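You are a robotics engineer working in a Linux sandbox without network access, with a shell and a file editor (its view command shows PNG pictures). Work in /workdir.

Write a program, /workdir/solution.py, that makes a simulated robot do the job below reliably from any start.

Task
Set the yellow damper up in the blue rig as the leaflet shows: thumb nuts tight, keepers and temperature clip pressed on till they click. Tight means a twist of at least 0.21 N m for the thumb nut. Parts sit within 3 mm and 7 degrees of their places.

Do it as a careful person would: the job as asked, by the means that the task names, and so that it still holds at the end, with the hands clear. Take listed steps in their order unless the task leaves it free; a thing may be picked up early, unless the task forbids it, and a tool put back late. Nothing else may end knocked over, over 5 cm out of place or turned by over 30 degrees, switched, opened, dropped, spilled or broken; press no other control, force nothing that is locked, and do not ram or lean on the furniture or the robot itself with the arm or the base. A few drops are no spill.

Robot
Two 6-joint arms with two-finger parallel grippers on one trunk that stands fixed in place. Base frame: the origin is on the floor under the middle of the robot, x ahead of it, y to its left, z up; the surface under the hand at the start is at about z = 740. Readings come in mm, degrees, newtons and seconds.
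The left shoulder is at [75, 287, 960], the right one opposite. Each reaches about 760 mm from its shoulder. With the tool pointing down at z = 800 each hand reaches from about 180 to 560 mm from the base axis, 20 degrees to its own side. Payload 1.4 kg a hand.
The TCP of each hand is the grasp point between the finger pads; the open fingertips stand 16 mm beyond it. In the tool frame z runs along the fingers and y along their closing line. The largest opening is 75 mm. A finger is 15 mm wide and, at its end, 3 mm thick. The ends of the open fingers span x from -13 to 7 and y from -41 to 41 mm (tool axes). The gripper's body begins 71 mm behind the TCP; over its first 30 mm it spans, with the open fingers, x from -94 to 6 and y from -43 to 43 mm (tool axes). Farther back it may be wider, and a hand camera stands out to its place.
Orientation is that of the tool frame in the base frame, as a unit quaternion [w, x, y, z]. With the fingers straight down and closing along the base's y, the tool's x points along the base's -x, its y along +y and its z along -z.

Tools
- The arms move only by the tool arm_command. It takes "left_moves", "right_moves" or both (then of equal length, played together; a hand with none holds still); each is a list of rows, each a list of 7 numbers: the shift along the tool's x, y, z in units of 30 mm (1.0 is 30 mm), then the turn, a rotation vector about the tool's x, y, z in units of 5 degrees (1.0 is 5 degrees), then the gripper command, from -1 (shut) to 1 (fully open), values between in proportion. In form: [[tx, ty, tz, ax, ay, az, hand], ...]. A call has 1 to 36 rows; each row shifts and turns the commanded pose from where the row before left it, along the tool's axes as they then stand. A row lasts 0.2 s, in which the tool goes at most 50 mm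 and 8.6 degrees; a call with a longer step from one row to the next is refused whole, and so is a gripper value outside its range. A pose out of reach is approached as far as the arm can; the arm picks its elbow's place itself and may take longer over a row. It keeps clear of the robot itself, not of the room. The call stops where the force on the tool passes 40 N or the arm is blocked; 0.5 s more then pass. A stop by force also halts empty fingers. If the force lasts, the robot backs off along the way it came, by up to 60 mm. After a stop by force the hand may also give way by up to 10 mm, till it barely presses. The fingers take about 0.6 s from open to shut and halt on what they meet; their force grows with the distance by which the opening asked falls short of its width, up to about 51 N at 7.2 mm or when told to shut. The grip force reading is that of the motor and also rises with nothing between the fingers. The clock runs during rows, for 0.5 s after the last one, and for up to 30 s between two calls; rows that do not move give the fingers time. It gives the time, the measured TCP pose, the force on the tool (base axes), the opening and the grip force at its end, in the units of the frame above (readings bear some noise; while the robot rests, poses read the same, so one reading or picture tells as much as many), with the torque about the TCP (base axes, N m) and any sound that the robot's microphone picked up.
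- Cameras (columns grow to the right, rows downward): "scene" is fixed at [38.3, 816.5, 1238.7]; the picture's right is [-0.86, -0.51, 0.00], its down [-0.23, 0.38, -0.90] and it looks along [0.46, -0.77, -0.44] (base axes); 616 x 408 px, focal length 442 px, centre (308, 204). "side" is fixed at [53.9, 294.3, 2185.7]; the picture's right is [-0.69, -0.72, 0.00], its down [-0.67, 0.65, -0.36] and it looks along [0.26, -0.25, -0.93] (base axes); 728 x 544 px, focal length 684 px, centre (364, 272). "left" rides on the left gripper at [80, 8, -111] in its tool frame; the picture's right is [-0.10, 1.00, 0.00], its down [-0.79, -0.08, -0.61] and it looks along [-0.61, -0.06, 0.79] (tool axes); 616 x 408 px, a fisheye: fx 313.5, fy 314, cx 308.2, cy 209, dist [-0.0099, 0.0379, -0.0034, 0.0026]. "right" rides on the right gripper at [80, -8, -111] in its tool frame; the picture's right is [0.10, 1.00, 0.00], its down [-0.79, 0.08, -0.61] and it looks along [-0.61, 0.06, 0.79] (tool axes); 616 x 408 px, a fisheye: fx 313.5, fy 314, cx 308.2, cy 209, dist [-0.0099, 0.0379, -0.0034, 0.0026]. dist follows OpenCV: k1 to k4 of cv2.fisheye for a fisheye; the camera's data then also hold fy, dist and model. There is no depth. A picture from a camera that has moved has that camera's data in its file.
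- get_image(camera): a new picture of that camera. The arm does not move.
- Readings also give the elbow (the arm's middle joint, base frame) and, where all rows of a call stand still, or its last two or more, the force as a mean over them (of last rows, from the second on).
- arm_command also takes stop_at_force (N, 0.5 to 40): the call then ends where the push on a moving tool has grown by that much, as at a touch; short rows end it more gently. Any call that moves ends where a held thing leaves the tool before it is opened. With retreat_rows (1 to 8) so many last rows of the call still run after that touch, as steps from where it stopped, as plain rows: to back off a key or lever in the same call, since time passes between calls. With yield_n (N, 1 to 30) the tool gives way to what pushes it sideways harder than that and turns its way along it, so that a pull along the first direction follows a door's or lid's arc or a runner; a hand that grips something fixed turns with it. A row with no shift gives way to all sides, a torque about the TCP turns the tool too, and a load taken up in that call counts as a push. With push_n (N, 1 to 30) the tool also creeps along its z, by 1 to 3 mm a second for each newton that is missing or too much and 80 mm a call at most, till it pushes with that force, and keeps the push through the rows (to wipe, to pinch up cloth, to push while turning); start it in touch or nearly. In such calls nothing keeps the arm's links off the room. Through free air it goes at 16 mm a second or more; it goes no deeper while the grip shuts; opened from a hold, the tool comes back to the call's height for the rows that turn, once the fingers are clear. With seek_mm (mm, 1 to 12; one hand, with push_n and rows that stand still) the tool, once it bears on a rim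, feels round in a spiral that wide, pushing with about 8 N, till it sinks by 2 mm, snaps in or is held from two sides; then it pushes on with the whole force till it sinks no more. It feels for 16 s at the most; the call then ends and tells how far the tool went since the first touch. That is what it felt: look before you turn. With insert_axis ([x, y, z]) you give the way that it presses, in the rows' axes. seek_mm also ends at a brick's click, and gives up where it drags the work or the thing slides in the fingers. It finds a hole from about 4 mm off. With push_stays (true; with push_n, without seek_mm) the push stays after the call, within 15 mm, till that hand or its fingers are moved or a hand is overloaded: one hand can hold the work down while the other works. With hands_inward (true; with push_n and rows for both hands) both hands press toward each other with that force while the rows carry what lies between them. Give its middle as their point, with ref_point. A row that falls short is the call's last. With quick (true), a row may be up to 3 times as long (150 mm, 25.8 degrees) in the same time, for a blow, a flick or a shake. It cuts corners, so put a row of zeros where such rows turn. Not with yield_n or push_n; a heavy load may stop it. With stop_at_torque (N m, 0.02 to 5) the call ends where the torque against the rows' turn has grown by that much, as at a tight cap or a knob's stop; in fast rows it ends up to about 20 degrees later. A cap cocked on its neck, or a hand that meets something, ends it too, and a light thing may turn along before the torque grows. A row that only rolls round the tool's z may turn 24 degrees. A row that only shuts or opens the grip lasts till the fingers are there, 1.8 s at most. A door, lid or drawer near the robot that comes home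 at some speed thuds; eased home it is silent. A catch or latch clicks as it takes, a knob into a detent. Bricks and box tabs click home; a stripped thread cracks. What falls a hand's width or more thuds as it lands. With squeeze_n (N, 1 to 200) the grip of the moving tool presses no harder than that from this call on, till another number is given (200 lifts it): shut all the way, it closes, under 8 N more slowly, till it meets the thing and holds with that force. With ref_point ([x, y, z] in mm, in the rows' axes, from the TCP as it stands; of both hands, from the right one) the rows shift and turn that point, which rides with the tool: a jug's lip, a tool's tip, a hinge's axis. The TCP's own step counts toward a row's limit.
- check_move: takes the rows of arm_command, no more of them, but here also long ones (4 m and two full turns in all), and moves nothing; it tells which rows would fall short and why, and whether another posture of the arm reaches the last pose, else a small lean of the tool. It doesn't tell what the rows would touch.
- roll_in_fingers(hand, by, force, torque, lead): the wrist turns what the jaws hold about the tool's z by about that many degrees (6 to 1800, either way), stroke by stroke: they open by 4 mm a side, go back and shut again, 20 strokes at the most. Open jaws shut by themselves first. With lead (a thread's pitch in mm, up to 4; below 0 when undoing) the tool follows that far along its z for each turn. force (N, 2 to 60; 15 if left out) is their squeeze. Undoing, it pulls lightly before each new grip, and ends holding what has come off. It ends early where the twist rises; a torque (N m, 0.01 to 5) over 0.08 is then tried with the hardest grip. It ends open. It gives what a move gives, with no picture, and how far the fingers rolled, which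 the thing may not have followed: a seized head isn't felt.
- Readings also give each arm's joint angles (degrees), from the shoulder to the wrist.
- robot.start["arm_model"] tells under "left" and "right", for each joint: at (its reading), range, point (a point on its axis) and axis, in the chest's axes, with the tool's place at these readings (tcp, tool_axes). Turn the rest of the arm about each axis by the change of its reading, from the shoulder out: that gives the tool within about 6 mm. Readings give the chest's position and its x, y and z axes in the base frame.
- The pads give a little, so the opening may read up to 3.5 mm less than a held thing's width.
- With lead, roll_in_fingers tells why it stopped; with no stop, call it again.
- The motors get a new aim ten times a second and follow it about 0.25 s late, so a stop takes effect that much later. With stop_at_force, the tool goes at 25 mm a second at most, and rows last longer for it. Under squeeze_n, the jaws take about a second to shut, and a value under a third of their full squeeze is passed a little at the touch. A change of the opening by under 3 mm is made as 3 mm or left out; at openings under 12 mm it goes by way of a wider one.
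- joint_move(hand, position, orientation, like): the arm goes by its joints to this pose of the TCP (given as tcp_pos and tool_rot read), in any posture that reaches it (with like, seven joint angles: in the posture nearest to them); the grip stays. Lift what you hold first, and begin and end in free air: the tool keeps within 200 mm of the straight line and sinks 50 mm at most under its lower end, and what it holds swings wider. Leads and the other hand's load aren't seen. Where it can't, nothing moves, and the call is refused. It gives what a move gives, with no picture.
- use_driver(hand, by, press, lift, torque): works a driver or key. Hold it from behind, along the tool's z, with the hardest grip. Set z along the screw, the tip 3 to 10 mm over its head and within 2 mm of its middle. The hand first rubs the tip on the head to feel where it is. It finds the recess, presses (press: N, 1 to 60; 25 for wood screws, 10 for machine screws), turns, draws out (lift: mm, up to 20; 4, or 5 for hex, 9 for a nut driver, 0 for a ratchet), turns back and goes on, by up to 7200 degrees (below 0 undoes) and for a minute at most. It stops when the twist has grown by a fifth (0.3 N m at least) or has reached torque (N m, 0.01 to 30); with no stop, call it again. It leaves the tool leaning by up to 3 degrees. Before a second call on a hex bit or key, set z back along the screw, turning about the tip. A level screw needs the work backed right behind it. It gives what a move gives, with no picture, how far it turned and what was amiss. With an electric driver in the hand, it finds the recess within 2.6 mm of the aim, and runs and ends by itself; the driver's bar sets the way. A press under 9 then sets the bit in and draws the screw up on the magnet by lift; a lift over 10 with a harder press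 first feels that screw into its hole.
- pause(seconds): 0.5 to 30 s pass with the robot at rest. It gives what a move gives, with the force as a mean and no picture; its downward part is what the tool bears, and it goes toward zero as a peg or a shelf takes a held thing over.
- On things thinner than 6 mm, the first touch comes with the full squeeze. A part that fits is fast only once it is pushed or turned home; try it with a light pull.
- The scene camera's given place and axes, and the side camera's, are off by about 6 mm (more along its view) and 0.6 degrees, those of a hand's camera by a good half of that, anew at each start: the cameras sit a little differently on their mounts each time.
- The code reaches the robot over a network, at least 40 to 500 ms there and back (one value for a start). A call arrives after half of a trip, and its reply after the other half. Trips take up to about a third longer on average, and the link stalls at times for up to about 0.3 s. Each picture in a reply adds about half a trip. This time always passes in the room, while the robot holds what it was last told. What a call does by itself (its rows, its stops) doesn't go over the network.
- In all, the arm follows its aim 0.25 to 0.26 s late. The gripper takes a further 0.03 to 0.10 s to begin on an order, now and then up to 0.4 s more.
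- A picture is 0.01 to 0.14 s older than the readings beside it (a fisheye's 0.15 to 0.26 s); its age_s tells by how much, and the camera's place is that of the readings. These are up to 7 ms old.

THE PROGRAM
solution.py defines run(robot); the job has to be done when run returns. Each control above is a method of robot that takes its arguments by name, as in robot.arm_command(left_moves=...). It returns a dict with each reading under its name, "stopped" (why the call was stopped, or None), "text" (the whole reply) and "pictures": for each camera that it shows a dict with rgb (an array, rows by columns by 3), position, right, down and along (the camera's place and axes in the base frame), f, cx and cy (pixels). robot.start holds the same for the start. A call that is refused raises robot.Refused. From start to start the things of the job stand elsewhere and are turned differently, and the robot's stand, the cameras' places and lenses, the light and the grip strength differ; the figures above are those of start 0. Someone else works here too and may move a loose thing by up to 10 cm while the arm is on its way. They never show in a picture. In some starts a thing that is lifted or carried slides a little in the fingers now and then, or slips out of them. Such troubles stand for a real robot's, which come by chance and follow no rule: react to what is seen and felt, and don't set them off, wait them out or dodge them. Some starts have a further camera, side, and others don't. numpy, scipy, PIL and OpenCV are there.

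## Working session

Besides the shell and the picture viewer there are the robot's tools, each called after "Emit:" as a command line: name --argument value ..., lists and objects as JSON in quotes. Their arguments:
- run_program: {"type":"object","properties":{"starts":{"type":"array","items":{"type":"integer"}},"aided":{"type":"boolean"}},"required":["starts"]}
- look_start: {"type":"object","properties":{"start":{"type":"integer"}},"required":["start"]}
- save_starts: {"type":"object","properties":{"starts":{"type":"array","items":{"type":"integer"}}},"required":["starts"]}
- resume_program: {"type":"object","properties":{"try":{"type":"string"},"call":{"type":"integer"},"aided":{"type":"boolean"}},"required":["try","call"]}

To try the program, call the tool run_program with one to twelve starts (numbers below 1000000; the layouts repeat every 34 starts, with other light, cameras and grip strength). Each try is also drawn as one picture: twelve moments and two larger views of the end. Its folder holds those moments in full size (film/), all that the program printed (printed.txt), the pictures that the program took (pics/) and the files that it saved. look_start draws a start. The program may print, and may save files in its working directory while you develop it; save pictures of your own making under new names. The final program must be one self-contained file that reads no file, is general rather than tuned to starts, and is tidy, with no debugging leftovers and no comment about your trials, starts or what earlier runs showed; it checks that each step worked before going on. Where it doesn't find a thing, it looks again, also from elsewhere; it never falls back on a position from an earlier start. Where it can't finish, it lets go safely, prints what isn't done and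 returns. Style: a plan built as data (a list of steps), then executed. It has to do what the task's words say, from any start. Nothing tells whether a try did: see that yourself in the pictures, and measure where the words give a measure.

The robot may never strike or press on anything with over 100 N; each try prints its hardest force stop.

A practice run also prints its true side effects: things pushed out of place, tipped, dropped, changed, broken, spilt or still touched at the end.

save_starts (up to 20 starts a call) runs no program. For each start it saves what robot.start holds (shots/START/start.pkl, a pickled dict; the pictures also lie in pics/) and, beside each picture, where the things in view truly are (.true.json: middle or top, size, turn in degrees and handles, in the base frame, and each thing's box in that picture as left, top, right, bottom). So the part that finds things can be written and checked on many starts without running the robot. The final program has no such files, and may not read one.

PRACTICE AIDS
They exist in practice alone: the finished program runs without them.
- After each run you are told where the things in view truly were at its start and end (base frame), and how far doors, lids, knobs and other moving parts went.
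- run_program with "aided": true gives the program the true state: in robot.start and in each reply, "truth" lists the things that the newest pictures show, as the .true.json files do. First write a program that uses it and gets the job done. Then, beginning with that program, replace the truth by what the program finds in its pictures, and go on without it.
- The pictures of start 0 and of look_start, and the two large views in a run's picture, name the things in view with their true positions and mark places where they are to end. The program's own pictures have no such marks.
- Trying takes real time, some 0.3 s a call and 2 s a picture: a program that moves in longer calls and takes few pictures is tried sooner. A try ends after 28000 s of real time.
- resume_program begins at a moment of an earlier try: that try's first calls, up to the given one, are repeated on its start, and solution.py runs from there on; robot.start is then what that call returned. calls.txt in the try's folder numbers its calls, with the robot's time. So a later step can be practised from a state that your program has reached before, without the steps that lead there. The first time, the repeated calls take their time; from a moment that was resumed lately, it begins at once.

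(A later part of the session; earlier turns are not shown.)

```bash
cd /workdir; cat src/k_bench.py src/m_run.py
```

```text
# ---------------------------------------------------------------- the bench: what is where, and how to get there

def note(*words):
    pass


def surest_fit(views, thing, about, near, wide, others=()):
    """Fits a thing to views within the near spread, unless a fit from farther off is clearly better.
    The spreads are covariances of the six-part step."""
    best = fit_edges(views, [thing.body], about, near, others, (6, 3, 2))
    variances, axes = np.linalg.eigh(wide[:3, :3])
    tries = [(np.zeros(3), wide, (14, 8, 4, 2, 2))]
    tries += [(way * np.sqrt(variances[axis]) * axes[:, axis], 4 * near, (6, 3, 2)) for axis in (1, 2) for way in (-0.9, 0.9)]
    bar = best.support + 0.08
    for shift, spread, reaches in tries:
        fit = fit_edges(views, [(thing.kind.shape, shifted(thing.pose, shift))], about + shift, spread, others, reaches)
        fit.step[:3] += shift
        if fit.support > bar:
            best, bar = fit, fit.support
    return best


class Bench:
    def __init__(self, robot):
        self.hands = [Hand(robot, name) for name in SIDES]
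        self.loose, self.placed = [], []
        self.working = None
        self.chance = np.random.default_rng(0)

    def bodies(self, *without):
        return [(RIG, frame())] + [thing.body for thing in self.loose + self.placed if thing not in without]

    def terrain(self, *without, extra=()):
        return Terrain([*self.bodies(*without), *extra, (PEDESTAL, self.hands[0].base)])

    def survey(self):
        """Looks all over the table, calibrates the arms on the rig, and finds the parts."""
        views = []
        for hand in self.hands:
            hand.fix_aim()
            hand.swing(lookout(hand.side, *PARKING))
        for hand in self.hands:
            for place in LOOKOUTS:
                hand.swing(lookout(hand.side, *place), 1)
                views.append(hand.look())
            hand.swing(lookout(hand.side, *PARKING))
        calibrate(self.hands, views)
        for hand in self.hands:
            hand.wood = wood_colour([view for view in views if view.hand is hand])
        self.take_stock(views, TOP)
        if self.missing():
            self.search(TOP)
        return views

    def take_stock(self, views, area):
        """Brings up to date what lies in an area that the views show."""
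        for thing in list(self.loose):
            inside = np.all((area[:, 0] < thing.pose[:2, 3]) & (thing.pose[:2, 3] < area[:, 1]))
            if inside and thing.kind is not LEAFLET:
                seen = Thing(thing.kind, thing.pose)
                fit = settle(closest_views(views, seen), seen, self.bodies(thing), (4, 2, 2), 1.5)
                if fit.count > 20 and fit.support < 0.8 * thing.kind.plainly:
                    self.loose.remove(thing)
        self.loose += find_things(views, [kind for kind in self.missing() if kind is not WASHER], self.bodies(), area)
        for stand, y in itertools.product([thing for thing in self.loose if thing.kind is STAND], (-30, 30)):
            washer = Thing(WASHER, stand.pose @ flat(0, y, 19))
            if WASHER in self.missing() and all(thing.apart(washer.pose) > 10 for thing in self.loose if thing.kind is WASHER):
                fit = settle(closest_views(views, washer), washer, self.bodies(stand), (4, 2, 2), 1)
                note("washer", fit.support, fit.count, fit.step)
                self.loose += [washer] * (fit.support > WASHER.plainly)
        self.loose += find_things(views, [kind for kind in self.missing() if kind is WASHER], self.bodies(), area)
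        note("missing", [kind.name for kind in self.missing()])

    def missing(self):
        kinds = list(TO_FIND)
        for thing in self.loose + self.placed:
            kinds.remove(thing.kind)
        return kinds

    def search(self, area):
        """Looks over an area from new places, and takes stock of it."""
        area, views = np.clip(area, TOP[:, :1], TOP[:, 1:]), []
        counts = np.maximum(np.ptp(area, axis=1) // 170, 2).astype(int)
        xs, ys = (np.linspace(*span, 2 * count + 1)[1::2] for span, count in zip(area, counts))
        for column, y in enumerate(ys):
            for x in xs[::(-1) ** column]:
                point = np.array([x, y, 10]) + (20, 20, 0) * self.chance.uniform(-1, 1, 3)
                views += self.inspect(self.nearest_hand(point), point, distance=230)
        if views:
            self.take_stock(views, area)

    def nearest_hand(self, point):
        return min(self.hands, key=lambda hand: norm(apply(hand.base, shoulder(hand.side)) - point) - 40 * (hand is self.working))

    def travel(self, hand, pose, grip=None):
        """Goes over everything to a pose, with what the hand holds."""
        if self.working is not hand:
            self.park()
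        self.working = hand
        points = [finger_points(hand.opening, 0), HOUSING]
        if grip:
            points.append(apply(grip.held, skin_of(grip.thing.kind.shape, 8.0)))
        hand.fix_aim(anew=True)
        path = route(hand, pose, np.vstack(points), self.terrain(grip and grip.thing))
        hand.follow(path, 1, lead=hand.leads_to_bear(path, grip.thing.kind.weight, grip.middle) if grip else 0)
        if np.abs(hand.joints - path[-1]).max() > 8:
            hand.lose_aim()
            raise Setback("the arm didn't get where it was sent")

    def park(self):
        """Takes the working hand out of the way."""
        if self.working:
            self.travel(self.working, self.working.pose_at(lookout(self.working.side, *PARKING)))
            self.working = None

    def inspect(self, hand, point, count=1, distance=170.0):
        """Views of a point from above, from different sides."""
        views, tools = [], viewpoints(hand, point, self.terrain(), distance)
        sights = (tools @ hand.mount)[:, :3, 3] - point
        sights /= norm(sights)[:, None]
        costs = 12 * (1 - sights[:, 2]) + norm(hand.joints_for(tools) - hand.joints) / 60 + self.chance.random(len(tools))
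        for _ in range(count if len(tools) else 0):
            best = costs.argmin()
            self.travel(hand, tools[best])
            views.append(hand.look())
            costs += 60 * np.maximum(sights @ sights[best] - 0.85, 0)
        return views

    def sight_rig(self, view):
        """How the rig is seen to be shifted from where the arm's readings have it."""
        eye = view.pose[:3, 3]
        fit = fit_edges([view], [(RIG, frame())], eye, (0.8, 0.8, 0.8, 0.25, 0.25, 0.25), self.bodies()[1:], (5, 3, 2))
        note("rig", view, [(RIG, nudged(frame(), fit.step, eye))], fit)
        return nudged(frame(), fit.step, eye)


def run(robot):
    fitter, to_do = Fitter(robot), list(STEPS)
    try:
        fitter.survey()
        while to_do and fitter.carry_out(to_do[0]):
            print("done:", to_do.pop(0).label)
    except (Setback, robot.Refused) as trouble:
        print("gave up:", trouble)
    fitter.stand_down((to_do or STEPS)[0])
    for step in to_do:
        print("NOT done:", step.label)
```

```bash
cd /workdir; cat src/l_fitter.py
```

```text
# ---------------------------------------------------------------- fitting the parts

ATTEMPTS = 6
AWKWARD = 14.0  # the cost of a grasp that is better avoided
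PUSHES = (18, 26, 34, 42, 50, 58)  # N
# Where a pin is felt for, in strides along the camera's line of sight, in which it judges worst, and across it.
HOPS = [(-0.3, 0), (-1.3, 0), (0.7, 0), (-0.5, 1), (-0.5, -1), (-2.3, 0), (-0.3, 0), (1.7, 0), (-1.5, 1), (-1.5, -1)]
THREAD_PITCH, MOST_TURNING = 1.5, 2600
TIGHT = 0.42  # N m, twice what the task asks


@dataclass
class Grip:
    hand: Hand
    thing: Thing
    taken: np.ndarray  # the thing's pose in the tool frame when the fingers shut, or since it last slid
    width: float

    def __post_init__(self):
        self.held, self.origin = self.taken, self.thing.pose

    @property
    def pose(self):
        return self.hand.pose @ self.held

    @property
    def middle(self):
        return apply(self.held, self.thing.kind.shape.middle)

    @property
    def bearing(self):
        """The leads with which the arm takes up the thing's weight."""
        return -self.thing.kind.weight * leads_to_press(self.hand.side, self.hand.joints + self.hand.offsets, self.middle)

    @property
    def holds(self):
        return self.hand.opening == 0 and self.hand.width > max(self.width - 4, 2)

    @property
    def grasps(self):
        return Grasps(self.thing.kind, [inverse(self.held)], [self.width], [0])

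    def tool_for(self, pose):
        return pose @ inverse(self.held)

    def check(self):
        if not self.holds:
            raise Setback("it slipped out of the fingers")
        self.thing.pose = self.pose


def tolerances(kind, sideways, upward):
    """How closely a part has to be brought to a pose, along and about the three axes."""
    extent = np.abs(kind.shape.points).max(0)
    spin = 3 if kind.symmetry == ROUND else np.clip(57 * sideways / extent[:2].max(), 0.25, 1)
    return np.r_[sideways, sideways, upward, np.clip(70 / extent[1::-1], 0.6, 1.5), spin]


class Fitter(Bench):
    def __init__(self, robot):
        super().__init__(robot)
        self.grip = self.doubtful = None
        self.shunned = []

    def carry_out(self, step):
        """Does a step, starting it anew after each setback. Returns whether it is done."""
        self.shunned = []
        self.listen()
        for _ in range(ATTEMPTS):
            try:
                self.put_right(step)
                self.bring_forward(step)
                self.fit(step)
                return True
            except Setback as setback:
                print(f"{step.label}: {setback}")
                note("SETBACK", str(setback))
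        return False

    def listen(self):
        for hand in self.hands:
            hand.heard = ""

    @property
    def clicked(self):
        return any(sound in hand.heard for hand in self.hands for sound in ("snap", "click"))

    def bring_forward(self, step):
        """Moves the parts beside the rig that this step would put out of the hands' reach."""
        for thing in list(self.loose):
            if thing.kind.holds and thing.kind is not step.kind and RIG.distance(thing.pose[:3, 3]) < 160:
                later = self.terrain(thing, extra=[(step.kind.shape, step.goal)])
                cost = pick_cost(self.hands, thing, later)
                if cost > AWKWARD and cost > pick_cost(self.hands, thing, self.terrain(thing)) + 2:
                    transfer = plan_transfer(self.hands, thing, step_for(thing.kind), self.terrain(thing), self.shunned, True)
                    note("bring forward", thing.kind.name, thing.pose[:3, 3], cost, transfer and transfer.target[:3, 3])
                    if transfer:
                        self.set_down(self.take_hold(thing, transfer), transfer.target)

    def fit(self, step):
        thing, transfer = self.choose(step)
        while not transfer.final:
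            self.set_down(self.take_hold(thing, transfer), transfer.target)
            thing, transfer = self.choose(step)
        on_pins = step.carries(thing)
        grip = self.take_hold(thing, transfer)
        goal = shifted(grip.pose, (step.seat[2] - grip.pose[2, 3]) * Z)
        if not on_pins or step.finish == "screw" and not self.catches_thread(grip, transfer.stroke):
            goal = self.thread_on(grip, step, transfer)
        {"rest": self.lower, "click": self.press_home, "screw": self.screw_down}[step.finish](grip, step, goal, transfer)
        self.let_go(grip)
        if step.kind is BUSH and thing.pose[2, 3] > step.seat[2] + 12:
            self.shake_in(thing)
        self.confirm(thing, step, self.goal_on_bases(step, transfer.target), grip.hand)

    def choose(self, step):
        """The part for a step, the leftmost first as the steps go from left to right, and how to move it."""
        if not any(thing.kind is step.kind for thing in self.loose):
            self.search(TOP)
        things = [thing for thing in self.loose if thing.kind is step.kind]
        for thing in sorted(things, key=lambda thing: (not step.carries(thing), -thing.pose[1, 3])):
            transfer = plan_transfer(self.hands, thing, step, self.terrain(thing), self.shunned)
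            if transfer:
                note("==", step.label, transfer.hand.name, transfer.cost, transfer.width, transfer.final, transfer.stroke, "pitch",
                     -np.degrees(np.arcsin((thing.pose @ transfer.grasp)[2, 0])), "at", apply(transfer.grasp, FINGER_END), thing.pose[:3, 3])
                return thing, transfer
        raise Setback("no hand can take it" if things else "it is nowhere to be seen")

    def put_right(self, step):
        """After a setback: frees the hand, and finds the part again."""
        grip = self.grip
        if grip and grip.holds and grip.thing in self.loose:
            grip.hand.relax()
            held = Thing(grip.thing.kind, grip.pose)
            if not (step.carries(held, 5) or step.carries(held) and (self.clicked or self.is_pinned(grip))):
                self.put_aside(grip)
        if self.grip:
            self.let_go(grip)
        if self.doubtful and self.doubtful not in self.placed:
            self.find_again(self.doubtful, step)
        self.doubtful = None

    def find_again(self, thing, step):
        place = thing.pose[:3, 3]
        if thing in self.loose:
            self.loose.remove(thing)
        if thing.kind is step.kind and norm(place[:2] - step.seat[:2]) < 25:
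            thing = Thing(thing.kind, self.goal_on_bases(step, step.goal))
            if self.sight_on_pins(self.inspect_on_rig(self.nearest_hand(place), thing), thing, step):
                self.loose.append(thing)
                return
        self.search(place[:2, None] + (-150, 150))
        if thing.kind in self.missing():
            self.search(TOP)

    def take_hold(self, thing, transfer):
        hand, kind = transfer.hand, thing.kind
        hand.opening = min(transfer.width + 2 * GAP, FULL_OPENING)
        line, clear = approach(thing, transfer)
        self.travel(hand, hand.within_reach(shifted(thing.pose @ transfer.grasp, (clear + 16) * line)))
        view, self.doubtful = hand.look(), thing
        spin = 0 if kind.symmetry == ROUND else 60 / kind.shape.reach
        near, wide = covariance((0.8, 0.8, 0.6, 0, 0, spin)), covariance((5, 5, 0.6, 0, 0, 4 * spin))
        fit = surest_fit([view], thing, thing.pose[:3, 3], near, wide, self.bodies(thing))
        seen = nudged(thing.pose, fit.step)
        note("pick look", view, [(kind.shape, seen)], fit)
        if fit.support < kind.plainly or thing.apart(seen) > 8:
            if fit.support > 0.5:
                thing.pose, self.doubtful = seen, None
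            raise Setback("it isn't where it was")
        tool = seen @ transfer.grasp
        self.shunned.append((hand, tool))
        self.grip = grip = Grip(hand, thing, inverse(transfer.grasp), transfer.width)
        for far, tolerance in ((clear, (1.2, 1.2, 4, 2, 2, 1.5)), (0, (1.2, 1.2, 1.3, 1.5, 1.5, 1.5))):
            hand.slide(shifted(tool, far * line), hold=1)
            hand.home_in(shifted(tool, far * line), FINGER_END, tolerance)
        hand.set_grip(0, 1)
        note("shut", hand.width, transfer.width, difference(hand.pose @ frame(FINGER_END), tool @ frame(FINGER_END)))
        if abs(hand.width + 1 - transfer.width) > 3.5:
            hand.set_grip(min(transfer.width + 2 * GAP, FULL_OPENING), 2)
            raise Setback("the fingers didn't shut on it as they should")
        pinch = inverse(hand.pose) @ tool @ frame(FINGER_END)
        squared = np.r_[-pinch[1, 3] * Y, np.degrees(np.cross(pinch[:3, 1], Y))]
        grip.held = grip.taken = nudged(inverse(hand.pose) @ seen, squared, pinch[:3, 3])
        grip.width = hand.width
        return grip

    def carry(self, grip, pose):
        """Lifts the held thing and takes it to a pose."""
        grip.hand.slide(grip.hand.within_reach(shifted(grip.hand.pose, 30 * Z)), 6, lead=grip.bearing)
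        grip.check()
        self.travel(grip.hand, grip.hand.within_reach(grip.tool_for(pose)), grip)

    def set_down(self, grip, pose):
        self.carry(grip, shifted(pose, 20 * Z))
        self.sight_held(grip.hand.look(), grip)
        self.dip_onto(grip, pose, 3, 1.0)
        self.let_go(grip)
        grip.thing.pose, self.doubtful = frame((*grip.thing.pose[:2, 3], pose[2, 3]), pose[:3, :3]), None

    def put_aside(self, grip):
        """Sets the held thing down on the table wherever that is easiest."""
        terrain, grasps = self.terrain(grip.thing), grip.grasps
        places = [grip.origin, *resting_places(grip.thing.kind, terrain, [grip.origin[:3, 3]])]
        costs = np.array([grasp_costs(grip.hand, grasps, place, terrain)[:, 0] for place in places])
        place, turned = np.unravel_index(costs.argmin(), costs.shape)
        self.set_down(grip, places[place] @ grasps.poses[turned, 0] @ grip.held)

    def let_go(self, grip):
        hand = grip.hand
        hand.relax()
        grip.thing.pose, self.grip = grip.pose, None
        hand.set_grip(min(grip.width + 2 * GAP + 1, FULL_OPENING), 2)
        hand.slide(shifted(hand.pose, 30 * Z), 6)

    def sight_held(self, view, grip):
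        """Finds how the thing sits in the fingers. Returns whether it has slid."""
        grip.check()
        tool, thing = grip.hand.pose, Thing(grip.thing.kind, grip.hand.pose @ grip.taken)
        about = apply(tool, FINGER_END)
        near, wide = covariance((0.8, 0.5, 0.8, 0.5, 1.5, 0.5), tool), covariance((4, 0.5, 4, 1, 8, 1), tool)
        fit = surest_fit([view], thing, about, near, wide)
        grip.held = inverse(tool) @ nudged(thing.pose, fit.step, about)
        note("held", view, [(thing.kind.shape, grip.pose)], fit)
        slid = norm(fit.step[:3]) > 3 or norm(fit.step[3:]) > 5
        if slid:
            grip.taken = grip.held
        return slid

    def sight_base(self, view, rig, base):
        """Finds how far a placed part has shifted within its play."""
        others = [(shape, rig @ pose) for shape, pose in self.bodies(base)[1:]]
        pose = rig @ base.pose
        fit = fit_edges([view], [(base.kind.shape, pose)], pose[:3, 3], (1, 0.5, 0, 0, 0, 1), others, (4, 2, 2))
        if fit.support > 0.3:
            base.pose = inverse(rig) @ nudged(pose, fit.step)
        note("base", view, [(base.kind.shape, rig @ base.pose)], fit)

    def goal_on_bases(self, step, target):
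        """The target, moved along with the parts that carry it."""
        bases = [thing for thing in self.placed if thing.kind in step.bases]
        if not bases:
            return target
        seats = np.array([step_for(base.kind).seat for base in bases])
        shifts = (np.array([base.pose[:3, 3] for base in bases]) - seats) * (1, 1, 0)
        spin = np.degrees(np.polyfit(seats[:, 1], -shifts[:, 0], 1)[0]) if len(bases) > 1 else 0
        return nudged(target, np.r_[shifts.mean(0), 0, 0, spin])

    def sight_goal(self, grip, step, target):
        """From one picture: where the held thing has to go, as the arm's readings have it."""
        view = grip.hand.look()
        if self.sight_held(view, grip):
            grasps = Grasps(step.kind, [inverse(step.goal) @ grip.tool_for(target)], [grip.width], [0])
            if np.isinf(goal_costs(grip.hand, grasps, step, self.terrain(grip.thing))[0][0, 0]):
                raise Setback("it has slid too far in the fingers")
        rig = self.sight_rig(view)
        for base in self.placed:
            if base.kind in step.bases:
                self.sight_base(view, rig, base)
        return rig @ self.goal_on_bases(step, target)

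    def hover(self, grip, pose, sideways, upward):
        tool = grip.tool_for(pose)
        grip.hand.slide(tool, hold=1)
        grip.hand.home_in(tool, grip.held[:3, 3], tolerances(grip.thing.kind, sideways, upward))

    def dip_onto(self, grip, pose, depth, sideways=0.45):
        """From just above, lowers the held thing through a pose. Returns how far below it it got."""
        hand, point = grip.hand, grip.held[:3, 3]
        line = hand.dip_line(point)[0]
        self.hover(grip, shifted(pose, -3.5 * line), 1.0, 2)
        hand.home_in(grip.tool_for(shifted(pose, (pose[2, 3] - max(grip.pose[2, 3], pose[2, 3] + 1.5)) * line)), point,
                     tolerances(grip.thing.kind, sideways, 1.5))
        before = difference(grip.pose, pose)
        sunk = pose[2, 3] - hand.dip(point, pose[2, 3] - depth)
        note("dip", before[:3] + before[2] * line, before[2:], "->", difference(grip.pose, pose)[:3], hand.force)
        return sunk

    def thread_on(self, grip, step, transfer):
        """Starts a held thing on its pins. Returns its goal, as the arm's readings have it."""
        hand, target, lift = grip.hand, transfer.target, step.entry - step.seat[2]
        stride = 2.2 if step.kind.symmetry == ROUND or step.kind is DAMPER else 1.3
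        self.carry(grip, shifted(target, (lift + 20) * Z))
        self.hover(grip, shifted(self.sight_goal(grip, step, target), (lift + 6) * Z), 1.5, 3)
        for hop in HOPS:
            goal = self.sight_goal(grip, step, target)
            sight = (grip.pose - hand.pose @ hand.mount)[:3, 3] * (1, 1, 0)
            goal = shifted(goal, stride * (hop[0] * sight + hop[1] * np.cross(Z, sight)) / norm(sight))
            self.listen()
            sunk = self.dip_onto(grip, shifted(goal, lift * Z), 8)
            if self.catches_thread(grip, transfer.stroke) if step.finish == "screw" else sunk > 4 or self.clicked:
                return goal
            hand.slide(grip.tool_for(shifted(goal, (lift + 7) * Z)))
        raise Setback("it wouldn't go on")

    def lower(self, grip, step, goal, transfer):
        """Slides a thing down its pins."""
        if step.kind is DAMPER and grip.pose[2, 3] > goal[2, 3] + 6:  # its eyes are much wider than the pins
            self.hover(grip, shifted(goal, 6 * Z), 1, 2)
            self.dip_onto(grip, self.sight_goal(grip, step, transfer.target), 1)
        else:
            grip.hand.slide(grip.tool_for(shifted(goal, (step.drop - 2) * Z)), 4, 2, touching=True)
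        note("down", difference(grip.pose, goal), grip.hand.force)

    def shake_in(self, bush):
        """Moves the damper's eye to and fro under a bush that has stopped on its rim, for the bush to drop in."""
        damper, step = next(thing for thing in self.placed if thing.kind is DAMPER), step_for(DAMPER)
        transfer = plan_transfer(self.hands, damper, step, self.terrain(damper), self.shunned)
        if not transfer:
            raise Setback("no hand can take the damper")
        note("shake", transfer.hand.name, transfer.cost, apply(transfer.grasp, FINGER_END))
        grip = self.take_hold(damper, transfer)
        hand, goal = grip.hand, self.sight_goal(grip, step, step.goal)
        goal = shifted(goal, (grip.pose[2, 3] - goal[2, 3]) * Z)
        pivot = max(apply(goal, DAMPER.eyes), key=lambda eye: norm(eye - bush.pose[:3, 3]))
        poses = [nudged(goal, np.array([0, 2.5 * np.sin(phase), 0, 0, 0, 1.1 * np.sin(9 * phase)]), pivot)
                 for phase in np.linspace(0, 2 * np.pi, 2 * MOST_ROWS)]
        path = hand.joints_for(np.array([hand.pose] + [grip.tool_for(pose) for pose in poses]))
        note("before", difference(grip.pose, goal))
        hand.follow(path[1:] + hand.joints - path[0], touching=True, lead=0.7 * grip.bearing)
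        note("shaken", difference(grip.pose, goal), hand.force)
        self.let_go(grip)
        damper.pose, self.doubtful = self.goal_on_bases(step, step.goal), bush

    def press_home(self, grip, step, goal, transfer):
        """Presses a thing on, harder each time, till it clicks."""
        hand = grip.hand
        if grip.pose[2, 3] > goal[2, 3] + 4:
            hand.slide(grip.tool_for(goal), 3, 2, touching=True)
        joints = hand.joints
        note("down", difference(grip.pose, goal), grip.hand.force)
        for force in PUSHES:
            hand.push(joints, force, grip.held[:3, 3])
            note("push", force, hand.heard, difference(grip.pose, goal), hand.force)
            if self.clicked:
                return
            grip.check()
        raise Setback("it didn't click")

    def is_pinned(self, grip):
        """Tries by a light push sideways whether the held thing is on a pin."""
        hand, tool, before = grip.hand, grip.hand.pose, grip.pose
        hand.slide(shifted(tool, (0, 11, 1.5)), hold=2, touching=True)
        moved = grip.pose[1, 3] - before[1, 3]
        note("pushed sideways", difference(grip.pose, before))
        hand.slide(shifted(tool, (moved > 5) * 2 * Z), hold=1, touching=True)
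        return moved < 5

    def catches_thread(self, grip, stroke):
        """Gives a nut a first turn on its pin. Returns whether it has caught."""
        hand, centre = grip.hand, grip.pose[:3, 3]
        lead = 3 * leads_to_press(hand.side, hand.joints + hand.offsets, grip.held[:3, 3])
        hand.wheel(hand.pose, centre, 0, -min(stroke, 45), touching=True, lead=lead, may_stop=True, stop_at_torque=TIGHT)
        return self.is_pinned(grip)

    def screw_down(self, grip, step, goal, transfer):
        """Turns a nut that has caught its thread, stroke by stroke, till two strokes running stop at the twist."""
        hand, stroke, turned, stops = grip.hand, transfer.stroke, 0, 0
        first = min(grip.pose[2, 3], step.entry - 1) - step.seat[2]
        while turned < MOST_TURNING:
            left = max(first - THREAD_PITCH * turned / 360, 0)
            nut = shifted(goal, left * Z)
            tool, centre = grip.tool_for(nut), nut[:3, 3]
            hand.relax()
            hand.set_grip(grip.width + 2 * GAP, 1)
            hand.wheel(tool, centre, wrap(yaw_of(grip.pose) - yaw_of(nut)), 0, hold=2)
            hand.set_grip(0, 1)
            grip.check()
            stopped = hand.wheel(tool, centre, 0, -stroke, 7.5 if left > 1 else 2.5 if stops else 4, touching=True,
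                                 may_stop=True, stop_at_torque=TIGHT)
            angle = abs(wrap(yaw_of(nut) - yaw_of(grip.pose)))
            turned += angle
            stops = stops + 1 if stopped and "torque" in stopped else 0
            note("stroke", angle, stopped, turned, hand.torque, grip.pose[:3, 3] - centre, hand.heard)
            if stops > 1 and angle < 30:
                return
        raise Setback("it doesn't get tight")

    def set_right(self, view):
        """Corrects a view's pose by the rig that it shows."""
        view.pose = inverse(self.sight_rig(view)) @ view.pose
        return view

    def inspect_on_rig(self, hand, thing):
        """Two views of a thing on the rig: from two sides, or of the two ends of a long one."""
        return [self.set_right(view) for eye in thing.eyes for view in self.inspect(hand, eye + 15 * Z, 2 // len(thing.eyes))]

    def sight_on_pins(self, views, thing, step):
        """Fits a thing at each height from its seat to the top of its pins. Returns whether it is there."""
        spin = 0 if thing.kind.symmetry == ROUND else 1.5
        near, others = covariance((0.7 + spin / 2, 0.7 + spin / 2, 1.5, 0.5, 0.5, spin)), self.bodies(thing)
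        tries = [Thing(thing.kind, shifted(thing.pose, z * Z)) for z in np.arange(0, step.entry - step.seat[2] + 3, 3)]
        fits = [fit_edges(views, [one.body], one.pose[:3, 3], near, others, (6, 3, 2)) for one in tries]
        if spin:
            fits[0] = surest_fit(views, thing, thing.pose[:3, 3], near, covariance((4, 4, 1, 0.5, 0.5, 2)), others)
        best = np.argmax([fit.support + 0.03 * (fit is fits[0]) for fit in fits])
        thing.pose = nudged(tries[best].pose, fits[best].step)
        for view in views:
            note("after", view, [thing.body], fits[best], [round(fit.support, 2) for fit in fits])
        return fits[best].support > 0.36

    def confirm(self, thing, step, goal, hand):
        """Checks by sight that a thing sits in its place."""
        seats = apply(goal, thing.kind.eyes)
        for close_by in (norm((seats - apply(hand.pose, FINGER_END))[:, :2]).max() < 50, False):
            thing.pose = goal
            views = [self.set_right(hand.look())] if close_by else self.inspect_on_rig(hand, thing)
            there, off = self.sight_on_pins(views, thing, step), thing.eyes - seats
            if there and norm(off[:, :2]).max() < step.play and np.abs(off[:, 2]).max() < 2.8:
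                thing.pose, self.doubtful = flat(*thing.pose[:2, 3], goal[2, 3], yaw_of(thing.pose)), None
                self.loose.remove(thing)
                self.placed.append(thing)
                return
        raise Setback("it doesn't sit in its place")

    def stand_down(self, step):
        """Lets go of anything still held, and takes the hands clear."""
        self.doubtful = None
        for _ in range(3):
            with contextlib.suppress(Setback):
                self.put_right(step)
                self.park()
                return
```

```bash
cd /workdir; cat src/f_hand.py; cat dev.py; cat t_why.py; cat pl.py; cat build.sh
```

```text
# ---------------------------------------------------------------- one hand

STIFFNESS = np.radians([80, 80, 80, 10, 10, 10])         # N m for a degree by which a joint trails its command
FRICTION = np.array([0.38, 0.5, 0.5, 0.7, 0.74, 0.64])   # how far each joint trails when it bears nothing
RUBBING = np.array([0, 0.08, 0.08, 0, 0, 0])             # and how much farther for each N m
PLAY = np.array([0.16, 0.07, 0.04, 0.07, 0.08, 0.07])    # how far each link trails its motor
JERK = np.array([[0.05, 0.2, 0.35, 0.12, 0.08, 0.08],    # how far each joint may miss a step onward
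                 [0.08, 0.3, 0.45, 0.22, 0.12, 0.12]])   # and a step back
SUBSETS = np.array(list(itertools.product((0, 1), repeat=6)))[1:]
SHOULDER = np.eye(6)[1]
MOST_ROWS = 36
MOST_LEAD = 9.0  # a joint that trails its command by more for long counts as blocked


class Setback(Exception):
    """A move didn't come off; the step may be tried again."""


class Hand:
    """An arm with its gripper and camera. Poses are true ones, as far as they are calibrated;
    joint angles are as the motors read them."""

    def __init__(self, robot, name):
        self.robot, self.name, self.side = robot, name, SIDES[name]
        self.base, self.offsets, self.sag = frame(), np.zeros(6), np.zeros(6)
        self.links, self.wood, self.heard = None, None, ""
        self.take_readings(robot.start)
        self.mount = inverse(forward(self.side, self.joints)) @ given_camera_pose(robot.start["pictures"][name])
        self.aim, self.aim_is_known, self.drag = self.joints, False, np.zeros(6)
        self.load, self.touching = np.zeros(6), False
        self.opening = FULL_OPENING

    def take_readings(self, reply):
        joints = np.delete(reply[self.name + "_joint angles"], 2)
        miss = reply[self.name + "_tcp_pos"] - forward(self.side, joints)[:3, 3]
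        self.joints = joints + np.linalg.pinv(jacobian(self.side, joints, np.zeros(3))[:3]) @ miss
        self.links = np.clip(self.joints if self.links is None else self.links, self.joints - PLAY, self.joints + PLAY)
        self.force = np.array(reply[self.name + "_ft_force"], float)
        self.torque = np.array(reply[self.name + "_wrist_torque"], float)
        self.width = reply[self.name + "_grip_width"]
        self.heard += str(reply.get("heard", ""))

    def pose_at(self, links):
        return self.base @ forward(self.side, links + self.offsets + self.sag * gravity_torques(self.side, links))

    def joints_for(self, poses):
        joints = backward(self.side, inverse(self.base) @ poses) - self.offsets
        return joints - self.sag * gravity_torques(self.side, joints)

    def within_reach(self, poses):
        """The poses, drawn toward the shoulder where the elbow would be too straight."""
        inward = (apply(self.base, shoulder(self.side)) - poses[..., :3, 3]) * (1, 1, 0)
        poses = poses.copy()
        for _ in range(50):
            poses[..., :3, 3] += inward / 300 * (self.joints_for(poses)[..., 2:3] < BENT)
        return poses

    @property
    def pose(self):
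        return self.pose_at(self.links)

    def friction(self, joints):
        return FRICTION + RUBBING * np.abs(gravity_torques(self.side, joints))

    def look(self):
        self.take_readings(self.robot.pause(seconds=0.5))
        view = View(self.robot.get_image(camera=self.name)["pictures"][self.name], self.pose @ self.mount)
        view.hand, view.links = self, self.links
        self.hide_fingers(view)
        return view

    def hide_fingers(self, view):
        view.free[4:-4, 4:-4] = 1
        for piece in finger_pieces(self.width):
            view.blank_out(apply(view.pose @ inverse(self.mount), piece), 2)

    def fix_aim(self, anew=False):
        """Gives an absolute command, so that the relative rows start from a known one."""
        if anew or not self.aim_is_known:
            pose = forward(self.side, self.aim)
            x, y, z, w = Rotation.from_matrix(pose[:3, :3]).as_quat()
            with contextlib.suppress(self.robot.Refused):
                self.take_readings(self.robot.joint_move(
                    hand=self.name, position=pose[:3, 3].tolist(), orientation=[w, x, y, z],
                    like=np.insert(self.aim, 2, 0).tolist()))
                self.aim_is_known = True

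    def lose_aim(self):
        self.aim, self.aim_is_known, self.drag = self.joints, False, np.zeros(6)

    def command(self, aims, hold=0, may_stop=False, **options):
        """Plays commanded joint angles, one set a row. Returns why it stopped early, or None."""
        poses, rows = forward(self.side, np.vstack([self.aim, *aims] + [aims[-1]] * hold)), []
        for start, end in zip(poses, poses[1:]):
            step = difference(inverse(start) @ end, frame())
            count = int(max(norm(step[:3]) / 48, norm(step[3:]) / 8.3)) + 1
            for done in range(count):
                shift = turn(step[3:], -done / count) @ step[:3]
                rows.append(np.r_[shift / count / 30, step[3:] / count / 5, 2 * self.opening / FULL_OPENING - 1].tolist())
        for first in range(0, len(rows), MOST_ROWS):
            reply = self.robot.arm_command(**{self.name + "_moves": rows[first:first + MOST_ROWS]}, **options)
            self.take_readings(reply)
            if reply["stopped"]:
                self.lose_aim()
                if may_stop:
                    return reply["stopped"]
                raise Setback(reply["stopped"])
        self.aim = aims[-1]
        return None

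    def follow(self, path, hold=0, touching=False, lead=0, **options):
        """Moves through joint angles, one set a row, leading each joint by its friction and load.
        touching: the hand may end up bearing on something. lead: what it takes to press on that."""
        if not self.touching:
            self.load = np.clip(self.aim - self.joints - self.drag * self.friction(self.joints), -6, 6)
        self.touching, aims = touching, []
        for previous, joints in zip([self.joints, *path], path):
            self.drag = np.clip(self.drag + 8 * (joints - previous), -1, 1)
            aims.append(joints + self.load + self.drag * self.friction(joints))
        return self.command(np.clip(np.array(aims) + lead, LOWEST + 1, HIGHEST - 1), hold, **options)

    def leads_to_bear(self, path, weight, point):
        """How the leads have to change along a path for a weight (N) that hangs at a point of the tool."""
        leads = weight * leads_to_press(self.side, np.vstack([self.joints, path]) + self.offsets, point)
        return leads[0] - leads[1:]

    def swing(self, joints, hold=0):
        """Goes to joint angles, all joints in step."""
        return self.follow(paced(self.side, [self.joints, joints]), hold)

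    def slide(self, pose, stride=4.0, hold=0, **options):
        """Goes straight to a pose, stride mm a row."""
        start = self.pose
        step = difference(pose, start)
        count = int(max(norm(step[:3]), 2 * norm(step[3:])) / stride) + 1
        path = self.joints_for(np.array([nudged(start, step * done / count) for done in range(count + 1)]))
        return self.follow(path[1:] + self.joints - path[0], hold, **options)

    def wheel(self, tool, centre, first, last, stride=7.5, hold=1, **options):
        """Goes from one angle to another of a tool pose that turns about the upright through a centre."""
        angles = np.linspace(first, last, int(abs(last - first) / stride) + 2)[1:]
        path = self.joints_for(np.array([nudged(tool, np.r_[np.zeros(5), angle], centre) for angle in angles]))
        return self.follow(path, hold, **options)

    def set_grip(self, opening, hold=0, **options):
        self.opening = opening
        return self.command([self.aim], hold, **options)

    def finest_step(self, miss, slopes):
        """The change of the joints that is likeliest to undo a miss."""
        chosen = slopes * SUBSETS[:, None]
        steps = np.linalg.solve(np.swapaxes(chosen, 1, 2) @ chosen + np.eye(6), (miss @ chosen)[..., None])[..., 0]
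        jerks = np.where(steps * self.drag > 0, *JERK) * SUBSETS
        step = steps[np.argmin(norm(miss - steps @ slopes.T) ** 2 + jerks ** 2 @ (slopes ** 2).sum(0) / 2)]
        return np.where(np.abs(step) > 0.02, step, 0)

    def home_in(self, pose, point, tolerance, tries=10):
        """Creeps till a point of the tool is where it is at pose. tolerance: along and about the three axes."""
        weights, band, stuck = 1 / np.array(tolerance), 2 * (self.friction(self.joints) + PLAY), np.zeros(6)
        start = self.aim - self.joints
        for _ in range(tries):
            if np.any(np.abs(self.aim - self.joints - start) > band + 2.5):
                raise Setback("something is in the hand's way")
            miss = weights * difference(pose @ frame(point), self.pose @ frame(point))
            if np.abs(miss).max() < 1:
                return
            step = self.finest_step(miss, weights[:, None] * jacobian(self.side, self.joints, point))
            way, before = np.sign(step), self.links
            take_up = band * np.where(way * self.drag > 0, 0.06 * stuck, 0.4 * (1 + np.abs(self.drag)))
            self.drag = np.where(way, way, self.drag)
            self.command(np.linspace(self.aim, self.aim + step + way * take_up, 4)[1:], 2)
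            stuck = np.where(way, way * (self.links - before) < np.abs(step) / 4, stuck)

    def dip_line(self, point):
        """How a point of the tool moves for each mm that the shoulder lowers it, and the degrees that takes."""
        slope = self.base[:3, :3] @ jacobian(self.side, self.joints, point)[:3, 1]
        return slope / -slope[2], 1 / -slope[2]

    def dip(self, point, z):
        """Lowers a point of the tool toward the height z by the shoulder alone, since the elbow moves in
        jerks. It presses with a few newtons on what it meets. Returns the height reached."""
        def height():
            return apply(self.pose, point)[2]

        step = SHOULDER * self.dip_line(point)[1]
        self.follow(self.joints + np.linspace(0, height() - z, 5)[1:, None] * step, 2, touching=True)
        if height() > z + 2:
            self.command([self.aim + min(height() - z, 6) * step], 2)
        return height()

    def push(self, joints, force, point):
        """At these joint angles, presses down for a second with a point of the tool."""
        lead = force * leads_to_press(self.side, joints + self.offsets, point)
        lasting = lead * min(1, MOST_LEAD / np.abs(lead).max())
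        self.fix_aim()
        self.touching = True
        self.command(joints + np.array([lasting] * 3 + [lead] * 3 + [lasting, lead / force]), may_stop=True)

    def relax(self, hold=1):
        """Commands the joints to where they are, so that the hand neither bears nor presses."""
        self.fix_aim()
        self.load, self.drag, self.touching = np.zeros(6), np.zeros(6), True
        self.command(np.linspace(self.aim, self.joints, 3)[1:], hold)


def leads_to_press(side, joints, point):
    """By how much the command has to lead joint angles (..., 6) for each newton that a point presses down with."""
    poses, points, axes = skeleton(side, joints)
    tip = (poses[..., :3, :3] @ point[..., None])[..., 0] + poses[..., :3, 3]
    return -np.cross(axes, tip[..., None, :] - points)[..., 2] / 1000 / STIFFNESS


def paced(side, corners, stride=28.0, twist=5.0):
    """Joint angles along a line of corners, evenly spaced for the tool, slower at both ends."""
    path = np.vstack([np.linspace(start, end, 4, endpoint=False) for start, end in zip(corners, corners[1:])] + [corners[-1]])
    poses = forward(side, path)
    steps = np.array([difference(*pair) for pair in zip(poses[1:], poses)])
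    rows = np.r_[0, np.cumsum(np.maximum(norm(steps[:, :3]) / stride, norm(steps[:, 3:]) / twist) + 1e-9)]
    pace = np.r_[0.3, 0.7, np.ones(max(int(np.ceil(rows[-1])) - 1, 0)), 0.7, 0.3]
    return np.stack([np.interp(np.cumsum(pace) / pace.sum() * rows[-1], rows, joint) for joint in path.T], -1)


import sys;sys.path.insert(0,'/workdir')
import sol
from sol import *
import pickle,time,os,re
np.set_printoptions(suppress=True,precision=2,linewidth=200)
KINDS={k.name:k for k in vars(sol).values() if isinstance(k,Kind)}
TRUE={'load cell':'load cell','crosshead':'crosshead block','damper':'test damper','spacer':'eye spacer','bush':'eye bush','washer':'eye washer','weight':'load weight','sensor':'stroke sensor','saddle':'load saddle','thumb nut':'thumb nut','keeper':'sensor keeper'}
class Spy:
    def __init__(s,robot,n=0): s.r=robot;s.n=n;s.start=robot.start;s.Refused=robot.Refused;s.truth=None;s.t=robot.start.get('time_s',0);s.f=open('calls.log','a')
    def __getattr__(s,k):
        def call(**kw):
            r=getattr(s.r,k)(**kw);s.n+=1;s.truth=r.get('truth',s.truth);s.t=r.get('time_s',s.t)
            h='left' if 'left_moves' in kw or kw.get('hand')=='left' else 'right'
            if k!='get_image':
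                t=r['text'];ex=[l for l in t.split('\n') if not re.match(r'(left|right)[_ ]|time_s|chest',l)]
                s.f.write('%d %s %.1f %s %s F%s T%s w%s %s %s\n'%(s.n,k,s.t,h,r.get(h+'_tcp_pos'),r.get(h+'_ft_force'),r.get(h+'_wrist_torque'),r.get(h+'_grip_width'),{a:(len(b) if 'moves' in a else b) for a,b in kw.items() if a not in('position','orientation','like','hand')},' | '.join(ex)[:600]));s.f.flush()
            return r
        return call
class G: spy=None;k=0;last=None;f=None;views=[]
def say(*a):
    if G.f is None: G.f=open('log.txt','a')
    print('[%d %.0f]'%(G.spy.n,G.spy.t),*[('%.2f'%x if isinstance(x,float) else x) for x in a],file=G.f,flush=True)
def note(*a):
    if len(a)>1 and isinstance(a[1],View):
        v,bodies,fit=a[1:4]
        if G.last is None or G.last[0] is not v:
            G.k+=1;G.last=(v,cv2.resize(v.rgb[...,::-1].copy(),None,fx=2,fy=2,interpolation=cv2.INTER_CUBIC))
            os.makedirs('o',exist_ok=True)
        im=G.last[1];col=(255,0,255) if a[0]!='rig' else (0,255,0)
        for u in v.project(v.visible_edges(bodies)[0]): cv2.circle(im,tuple(((u+.5)*32-8).astype(int)),12,col,-1,cv2.LINE_AA,4)
        cv2.imwrite('o/%04d.jpg'%G.spy.n,im)
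        names={id(k.shape):k.name for k in KINDS.values()}
        with open('views.pkl','ab') as f: pickle.dump(dict(n=G.spy.n,tag=a[0],png=cv2.imencode('.png',v.rgb)[1],free=cv2.imencode('.png',v.free)[1],pose=v.pose,focal=v.focal,centre=v.centre,lens=v.lens,tool=v.pose@inverse(v.hand.mount),hand=v.hand.name,wood=v.hand.wood,bodies=[(names.get(id(s),'rig'),p) for s,p in bodies],truth=G.spy.truth,support=fit.support),f)
        say(a[0],'step',fit.step,'sup',fit.support,'n',fit.count,*a[4:])
    else: say(*a)
sol.note=note
def dump(b,name):
    hs=[{k:v for k,v in vars(h).items() if k!='robot'} for h in b.hands]
    pickle.dump((G.spy.n,hs,[[(t.kind.name,t.pose) for t in L] for L in (b.loose,b.placed)],b.working and b.working.name),open(name+'.pkl','wb'));say('checkpoint',name)
def restore(robot,path):
    n,hs,L,w=pickle.load(open(path,'rb'));G.spy=Spy(robot,n);b=Fitter.__new__(Fitter);b.hands=[]
    for d in hs:
        h=Hand.__new__(Hand);h.heard='';vars(h).update(d);h.robot=G.spy;b.hands.append(h)
    b.loose,b.placed=[[Thing(KINDS[k],p) for k,p in l] for l in L];b.working=next((h for h in b.hands if h.name==w),None)
    b.grip=b.doubtful=None;b.shunned=[];b.chance=np.random.default_rng(0)
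    return b
def fresh(robot):
    G.spy=Spy(robot);return Fitter(G.spy)
def survey(b):
    views=b.survey();pickle.dump([dict(hand=v.hand.name,links=v.links,png=cv2.imencode('.png',v.rgb)[1]) for v in views]+[G.spy.start],open('sv.pkl','wb'));dump(b,'c0')
def go(b,first=None,last=18):
    first=len(b.placed) if first is None else first
    for i in range(first,last):
        t=time.process_time();ok=b.carry_out(STEPS[i]);say('STEP',i,'ok' if ok else 'FAILED','cpu',time.process_time()-t,tr(STEPS[i].kind))
        if not ok: print('FAILED',i);break
        dump(b,'c%d'%(i+1))
    if last==18: b.stand_down(STEPS[i])
def tr(kind):
    return [(t['centre'],t['yaw'],t['tilt'],t['foot_top_z']) for t in G.spy.truth or [] if t['name']==TRUE.get(kind.name) or 'clip' in t['name'] and kind is CLIP]
_cmd=Hand.command
def _command(h,aims,hold=0,**o):
    a0,q0=h.aim.copy(),h.joints.copy();r=_cmd(h,aims,hold,**o)
    with open('moves.pkl','ab') as f: pickle.dump(dict(n=G.spy.n,hand=h.name,a0=a0,q0=q0,aims=np.array(aims),hold=hold,q1=h.joints.copy(),F=h.force,T=h.torque,w=h.width,touch=h.touching,stop=r,load=h.load.copy()),f)
    return r
Hand.command=_command
def peek(h,kind):
    os.makedirs('o',exist_ok=True);v=h.look();cv2.imwrite('o/%04d.jpg'%G.spy.n,cv2.resize(v.rgb[...,::-1].copy(),None,fx=2,fy=2,interpolation=cv2.INTER_CUBIC));return tr(kind)
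from bm import *
def why(b,th,terrain,n=6):
    g=grasps_of(th.kind);rows=[]
    for hand in b.hands:
        T=(th.pose@g.poses).reshape(-1,4,4);W=np.tile(g.widths,len(g.poses));P=g.poses.reshape(-1,4,4)
        k=(T[:,2,2]<-.2)&(np.abs(T[:,2,1])<.45);T,W,P=T[k],W[k],P[k]
        q=hand.joints_for(T);room=np.minimum(q-LOWEST,HIGHEST-q);room[:,1]=q[:,1]+22;room[:,2]=np.minimum(q[:,2]-14,175-q[:,2])
        k=(room.min(1)>1);T,W,q,P=T[k],W[k],q[k],P[k];room=room[k]
        if not len(T): continue
        H=carried(T,HOUSING);F=carried(T,finger_points(W));tg=trunk_gap(forward(hand.side,q))
        hh=[terrain.headroom(H,r) for r in(11,6,3)];fh=terrain.headroom(F,0);ar=arm_room(hand,q,terrain)
        for i in range(len(T)):
            rows.append((min((q[i,2]-16)/2,room[i].min()*3,hh[1][i],fh[i]*4,ar[i],tg[i]),hand.name[0],'J3 %.0f room %.0f pitch %.0f yaw %.0f house %.0f %.0f %.0f fing %.1f arm %.0f trunk %.0f at %s'%(q[i,2],room[i].min(),-np.degrees(np.arcsin(T[i,2,0]))*-1,np.degrees(np.arctan2(-T[i,0,1],T[i,1,1])),hh[0][i],hh[1][i],hh[2][i],fh[i],ar[i],tg[i],apply(P[i],FINGER_END).round())))
    rows.sort(key=lambda r:-r[0])
    for r in rows[:n]: print('   %.1f'%r[0],*r[1:])
if __name__=='__main__':
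  for d,xy in (('038_start2',(88,-176)),('040_start12',(124,230)),('040_start19',(70,100)),('039_start15',(101,142)),('039_start25',(93,-130)),('039_start21',(-245,0))):
    b=rest('runs/'+d+'/c0.pkl');th=min(b.loose,key=lambda t:norm(t.pose[:2,3]-xy));print(d,th.kind.name,th.pose[:3,3],origin(b));why(b,th,b.terrain(th))
from bm import *
class Stop(Exception): pass
def plan_all(b,verbose=False):
    out=[]
    b.take_hold=lambda thing,transfer:(thing,transfer)
    def set_down(g,target): out.append('[%s(%d,%d)>%s%d(%d,%d)]'%(g[0].kind.name,*g[0].pose[:2,3],g[1].hand.name[0],g[1].cost,*target[:2,3]));g[0].pose=target
    b.set_down=set_down
    for i,step in enumerate(STEPS):
        b.bring_forward(step)
        things=sorted([t for t in b.loose if t.kind is step.kind],key=lambda t:-t.pose[1,3]);s='%d:'%i
        if not things: out.append(s+'MISSING');continue
        for k in range(5):
            for thing in things:
                tr_=plan_transfer(b.hands,thing,step,b.terrain(thing))
                if tr_: break
            if not tr_: s+='NONE(%d,%d)'%tuple(thing.pose[:2,3]);break
            s+='%s%d'%(tr_.hand.name[0],tr_.cost)
            if tr_.final: break
            thing.pose=tr_.target;things=[thing];s+='>'
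        if step.kind is BUSH:
            thing.pose=shifted(step.goal,19*Z);dm=b.placed[4];t=plan_transfer(b.hands,dm,STEPS[4],b.terrain(dm))
            if not t or t.cost>14: out.append('shake%s'%(t and int(t.cost)))
        thing.pose=step.goal;b.loose.remove(thing);b.placed.append(thing);out.append(s)
    return out
if __name__=='__main__':
    for d in sorted(sum([glob.glob('runs/'+a) for a in sys.argv[1:]],[]),key=start_of):
        b=rest(d+'/c0.pkl');t=time.time();o=plan_all(b);print(start_of(d),origin(b),' '.join(x for x in o if not re.fullmatch(r'\d+:[lr]1?\d',x) or re.search(r'[lr]1[5-9]',x)),'%.0fs'%(time.time()-t),flush=True)
#!/bin/bash
cd /workdir; cat src/[a-y]_*.py > sol.py
```

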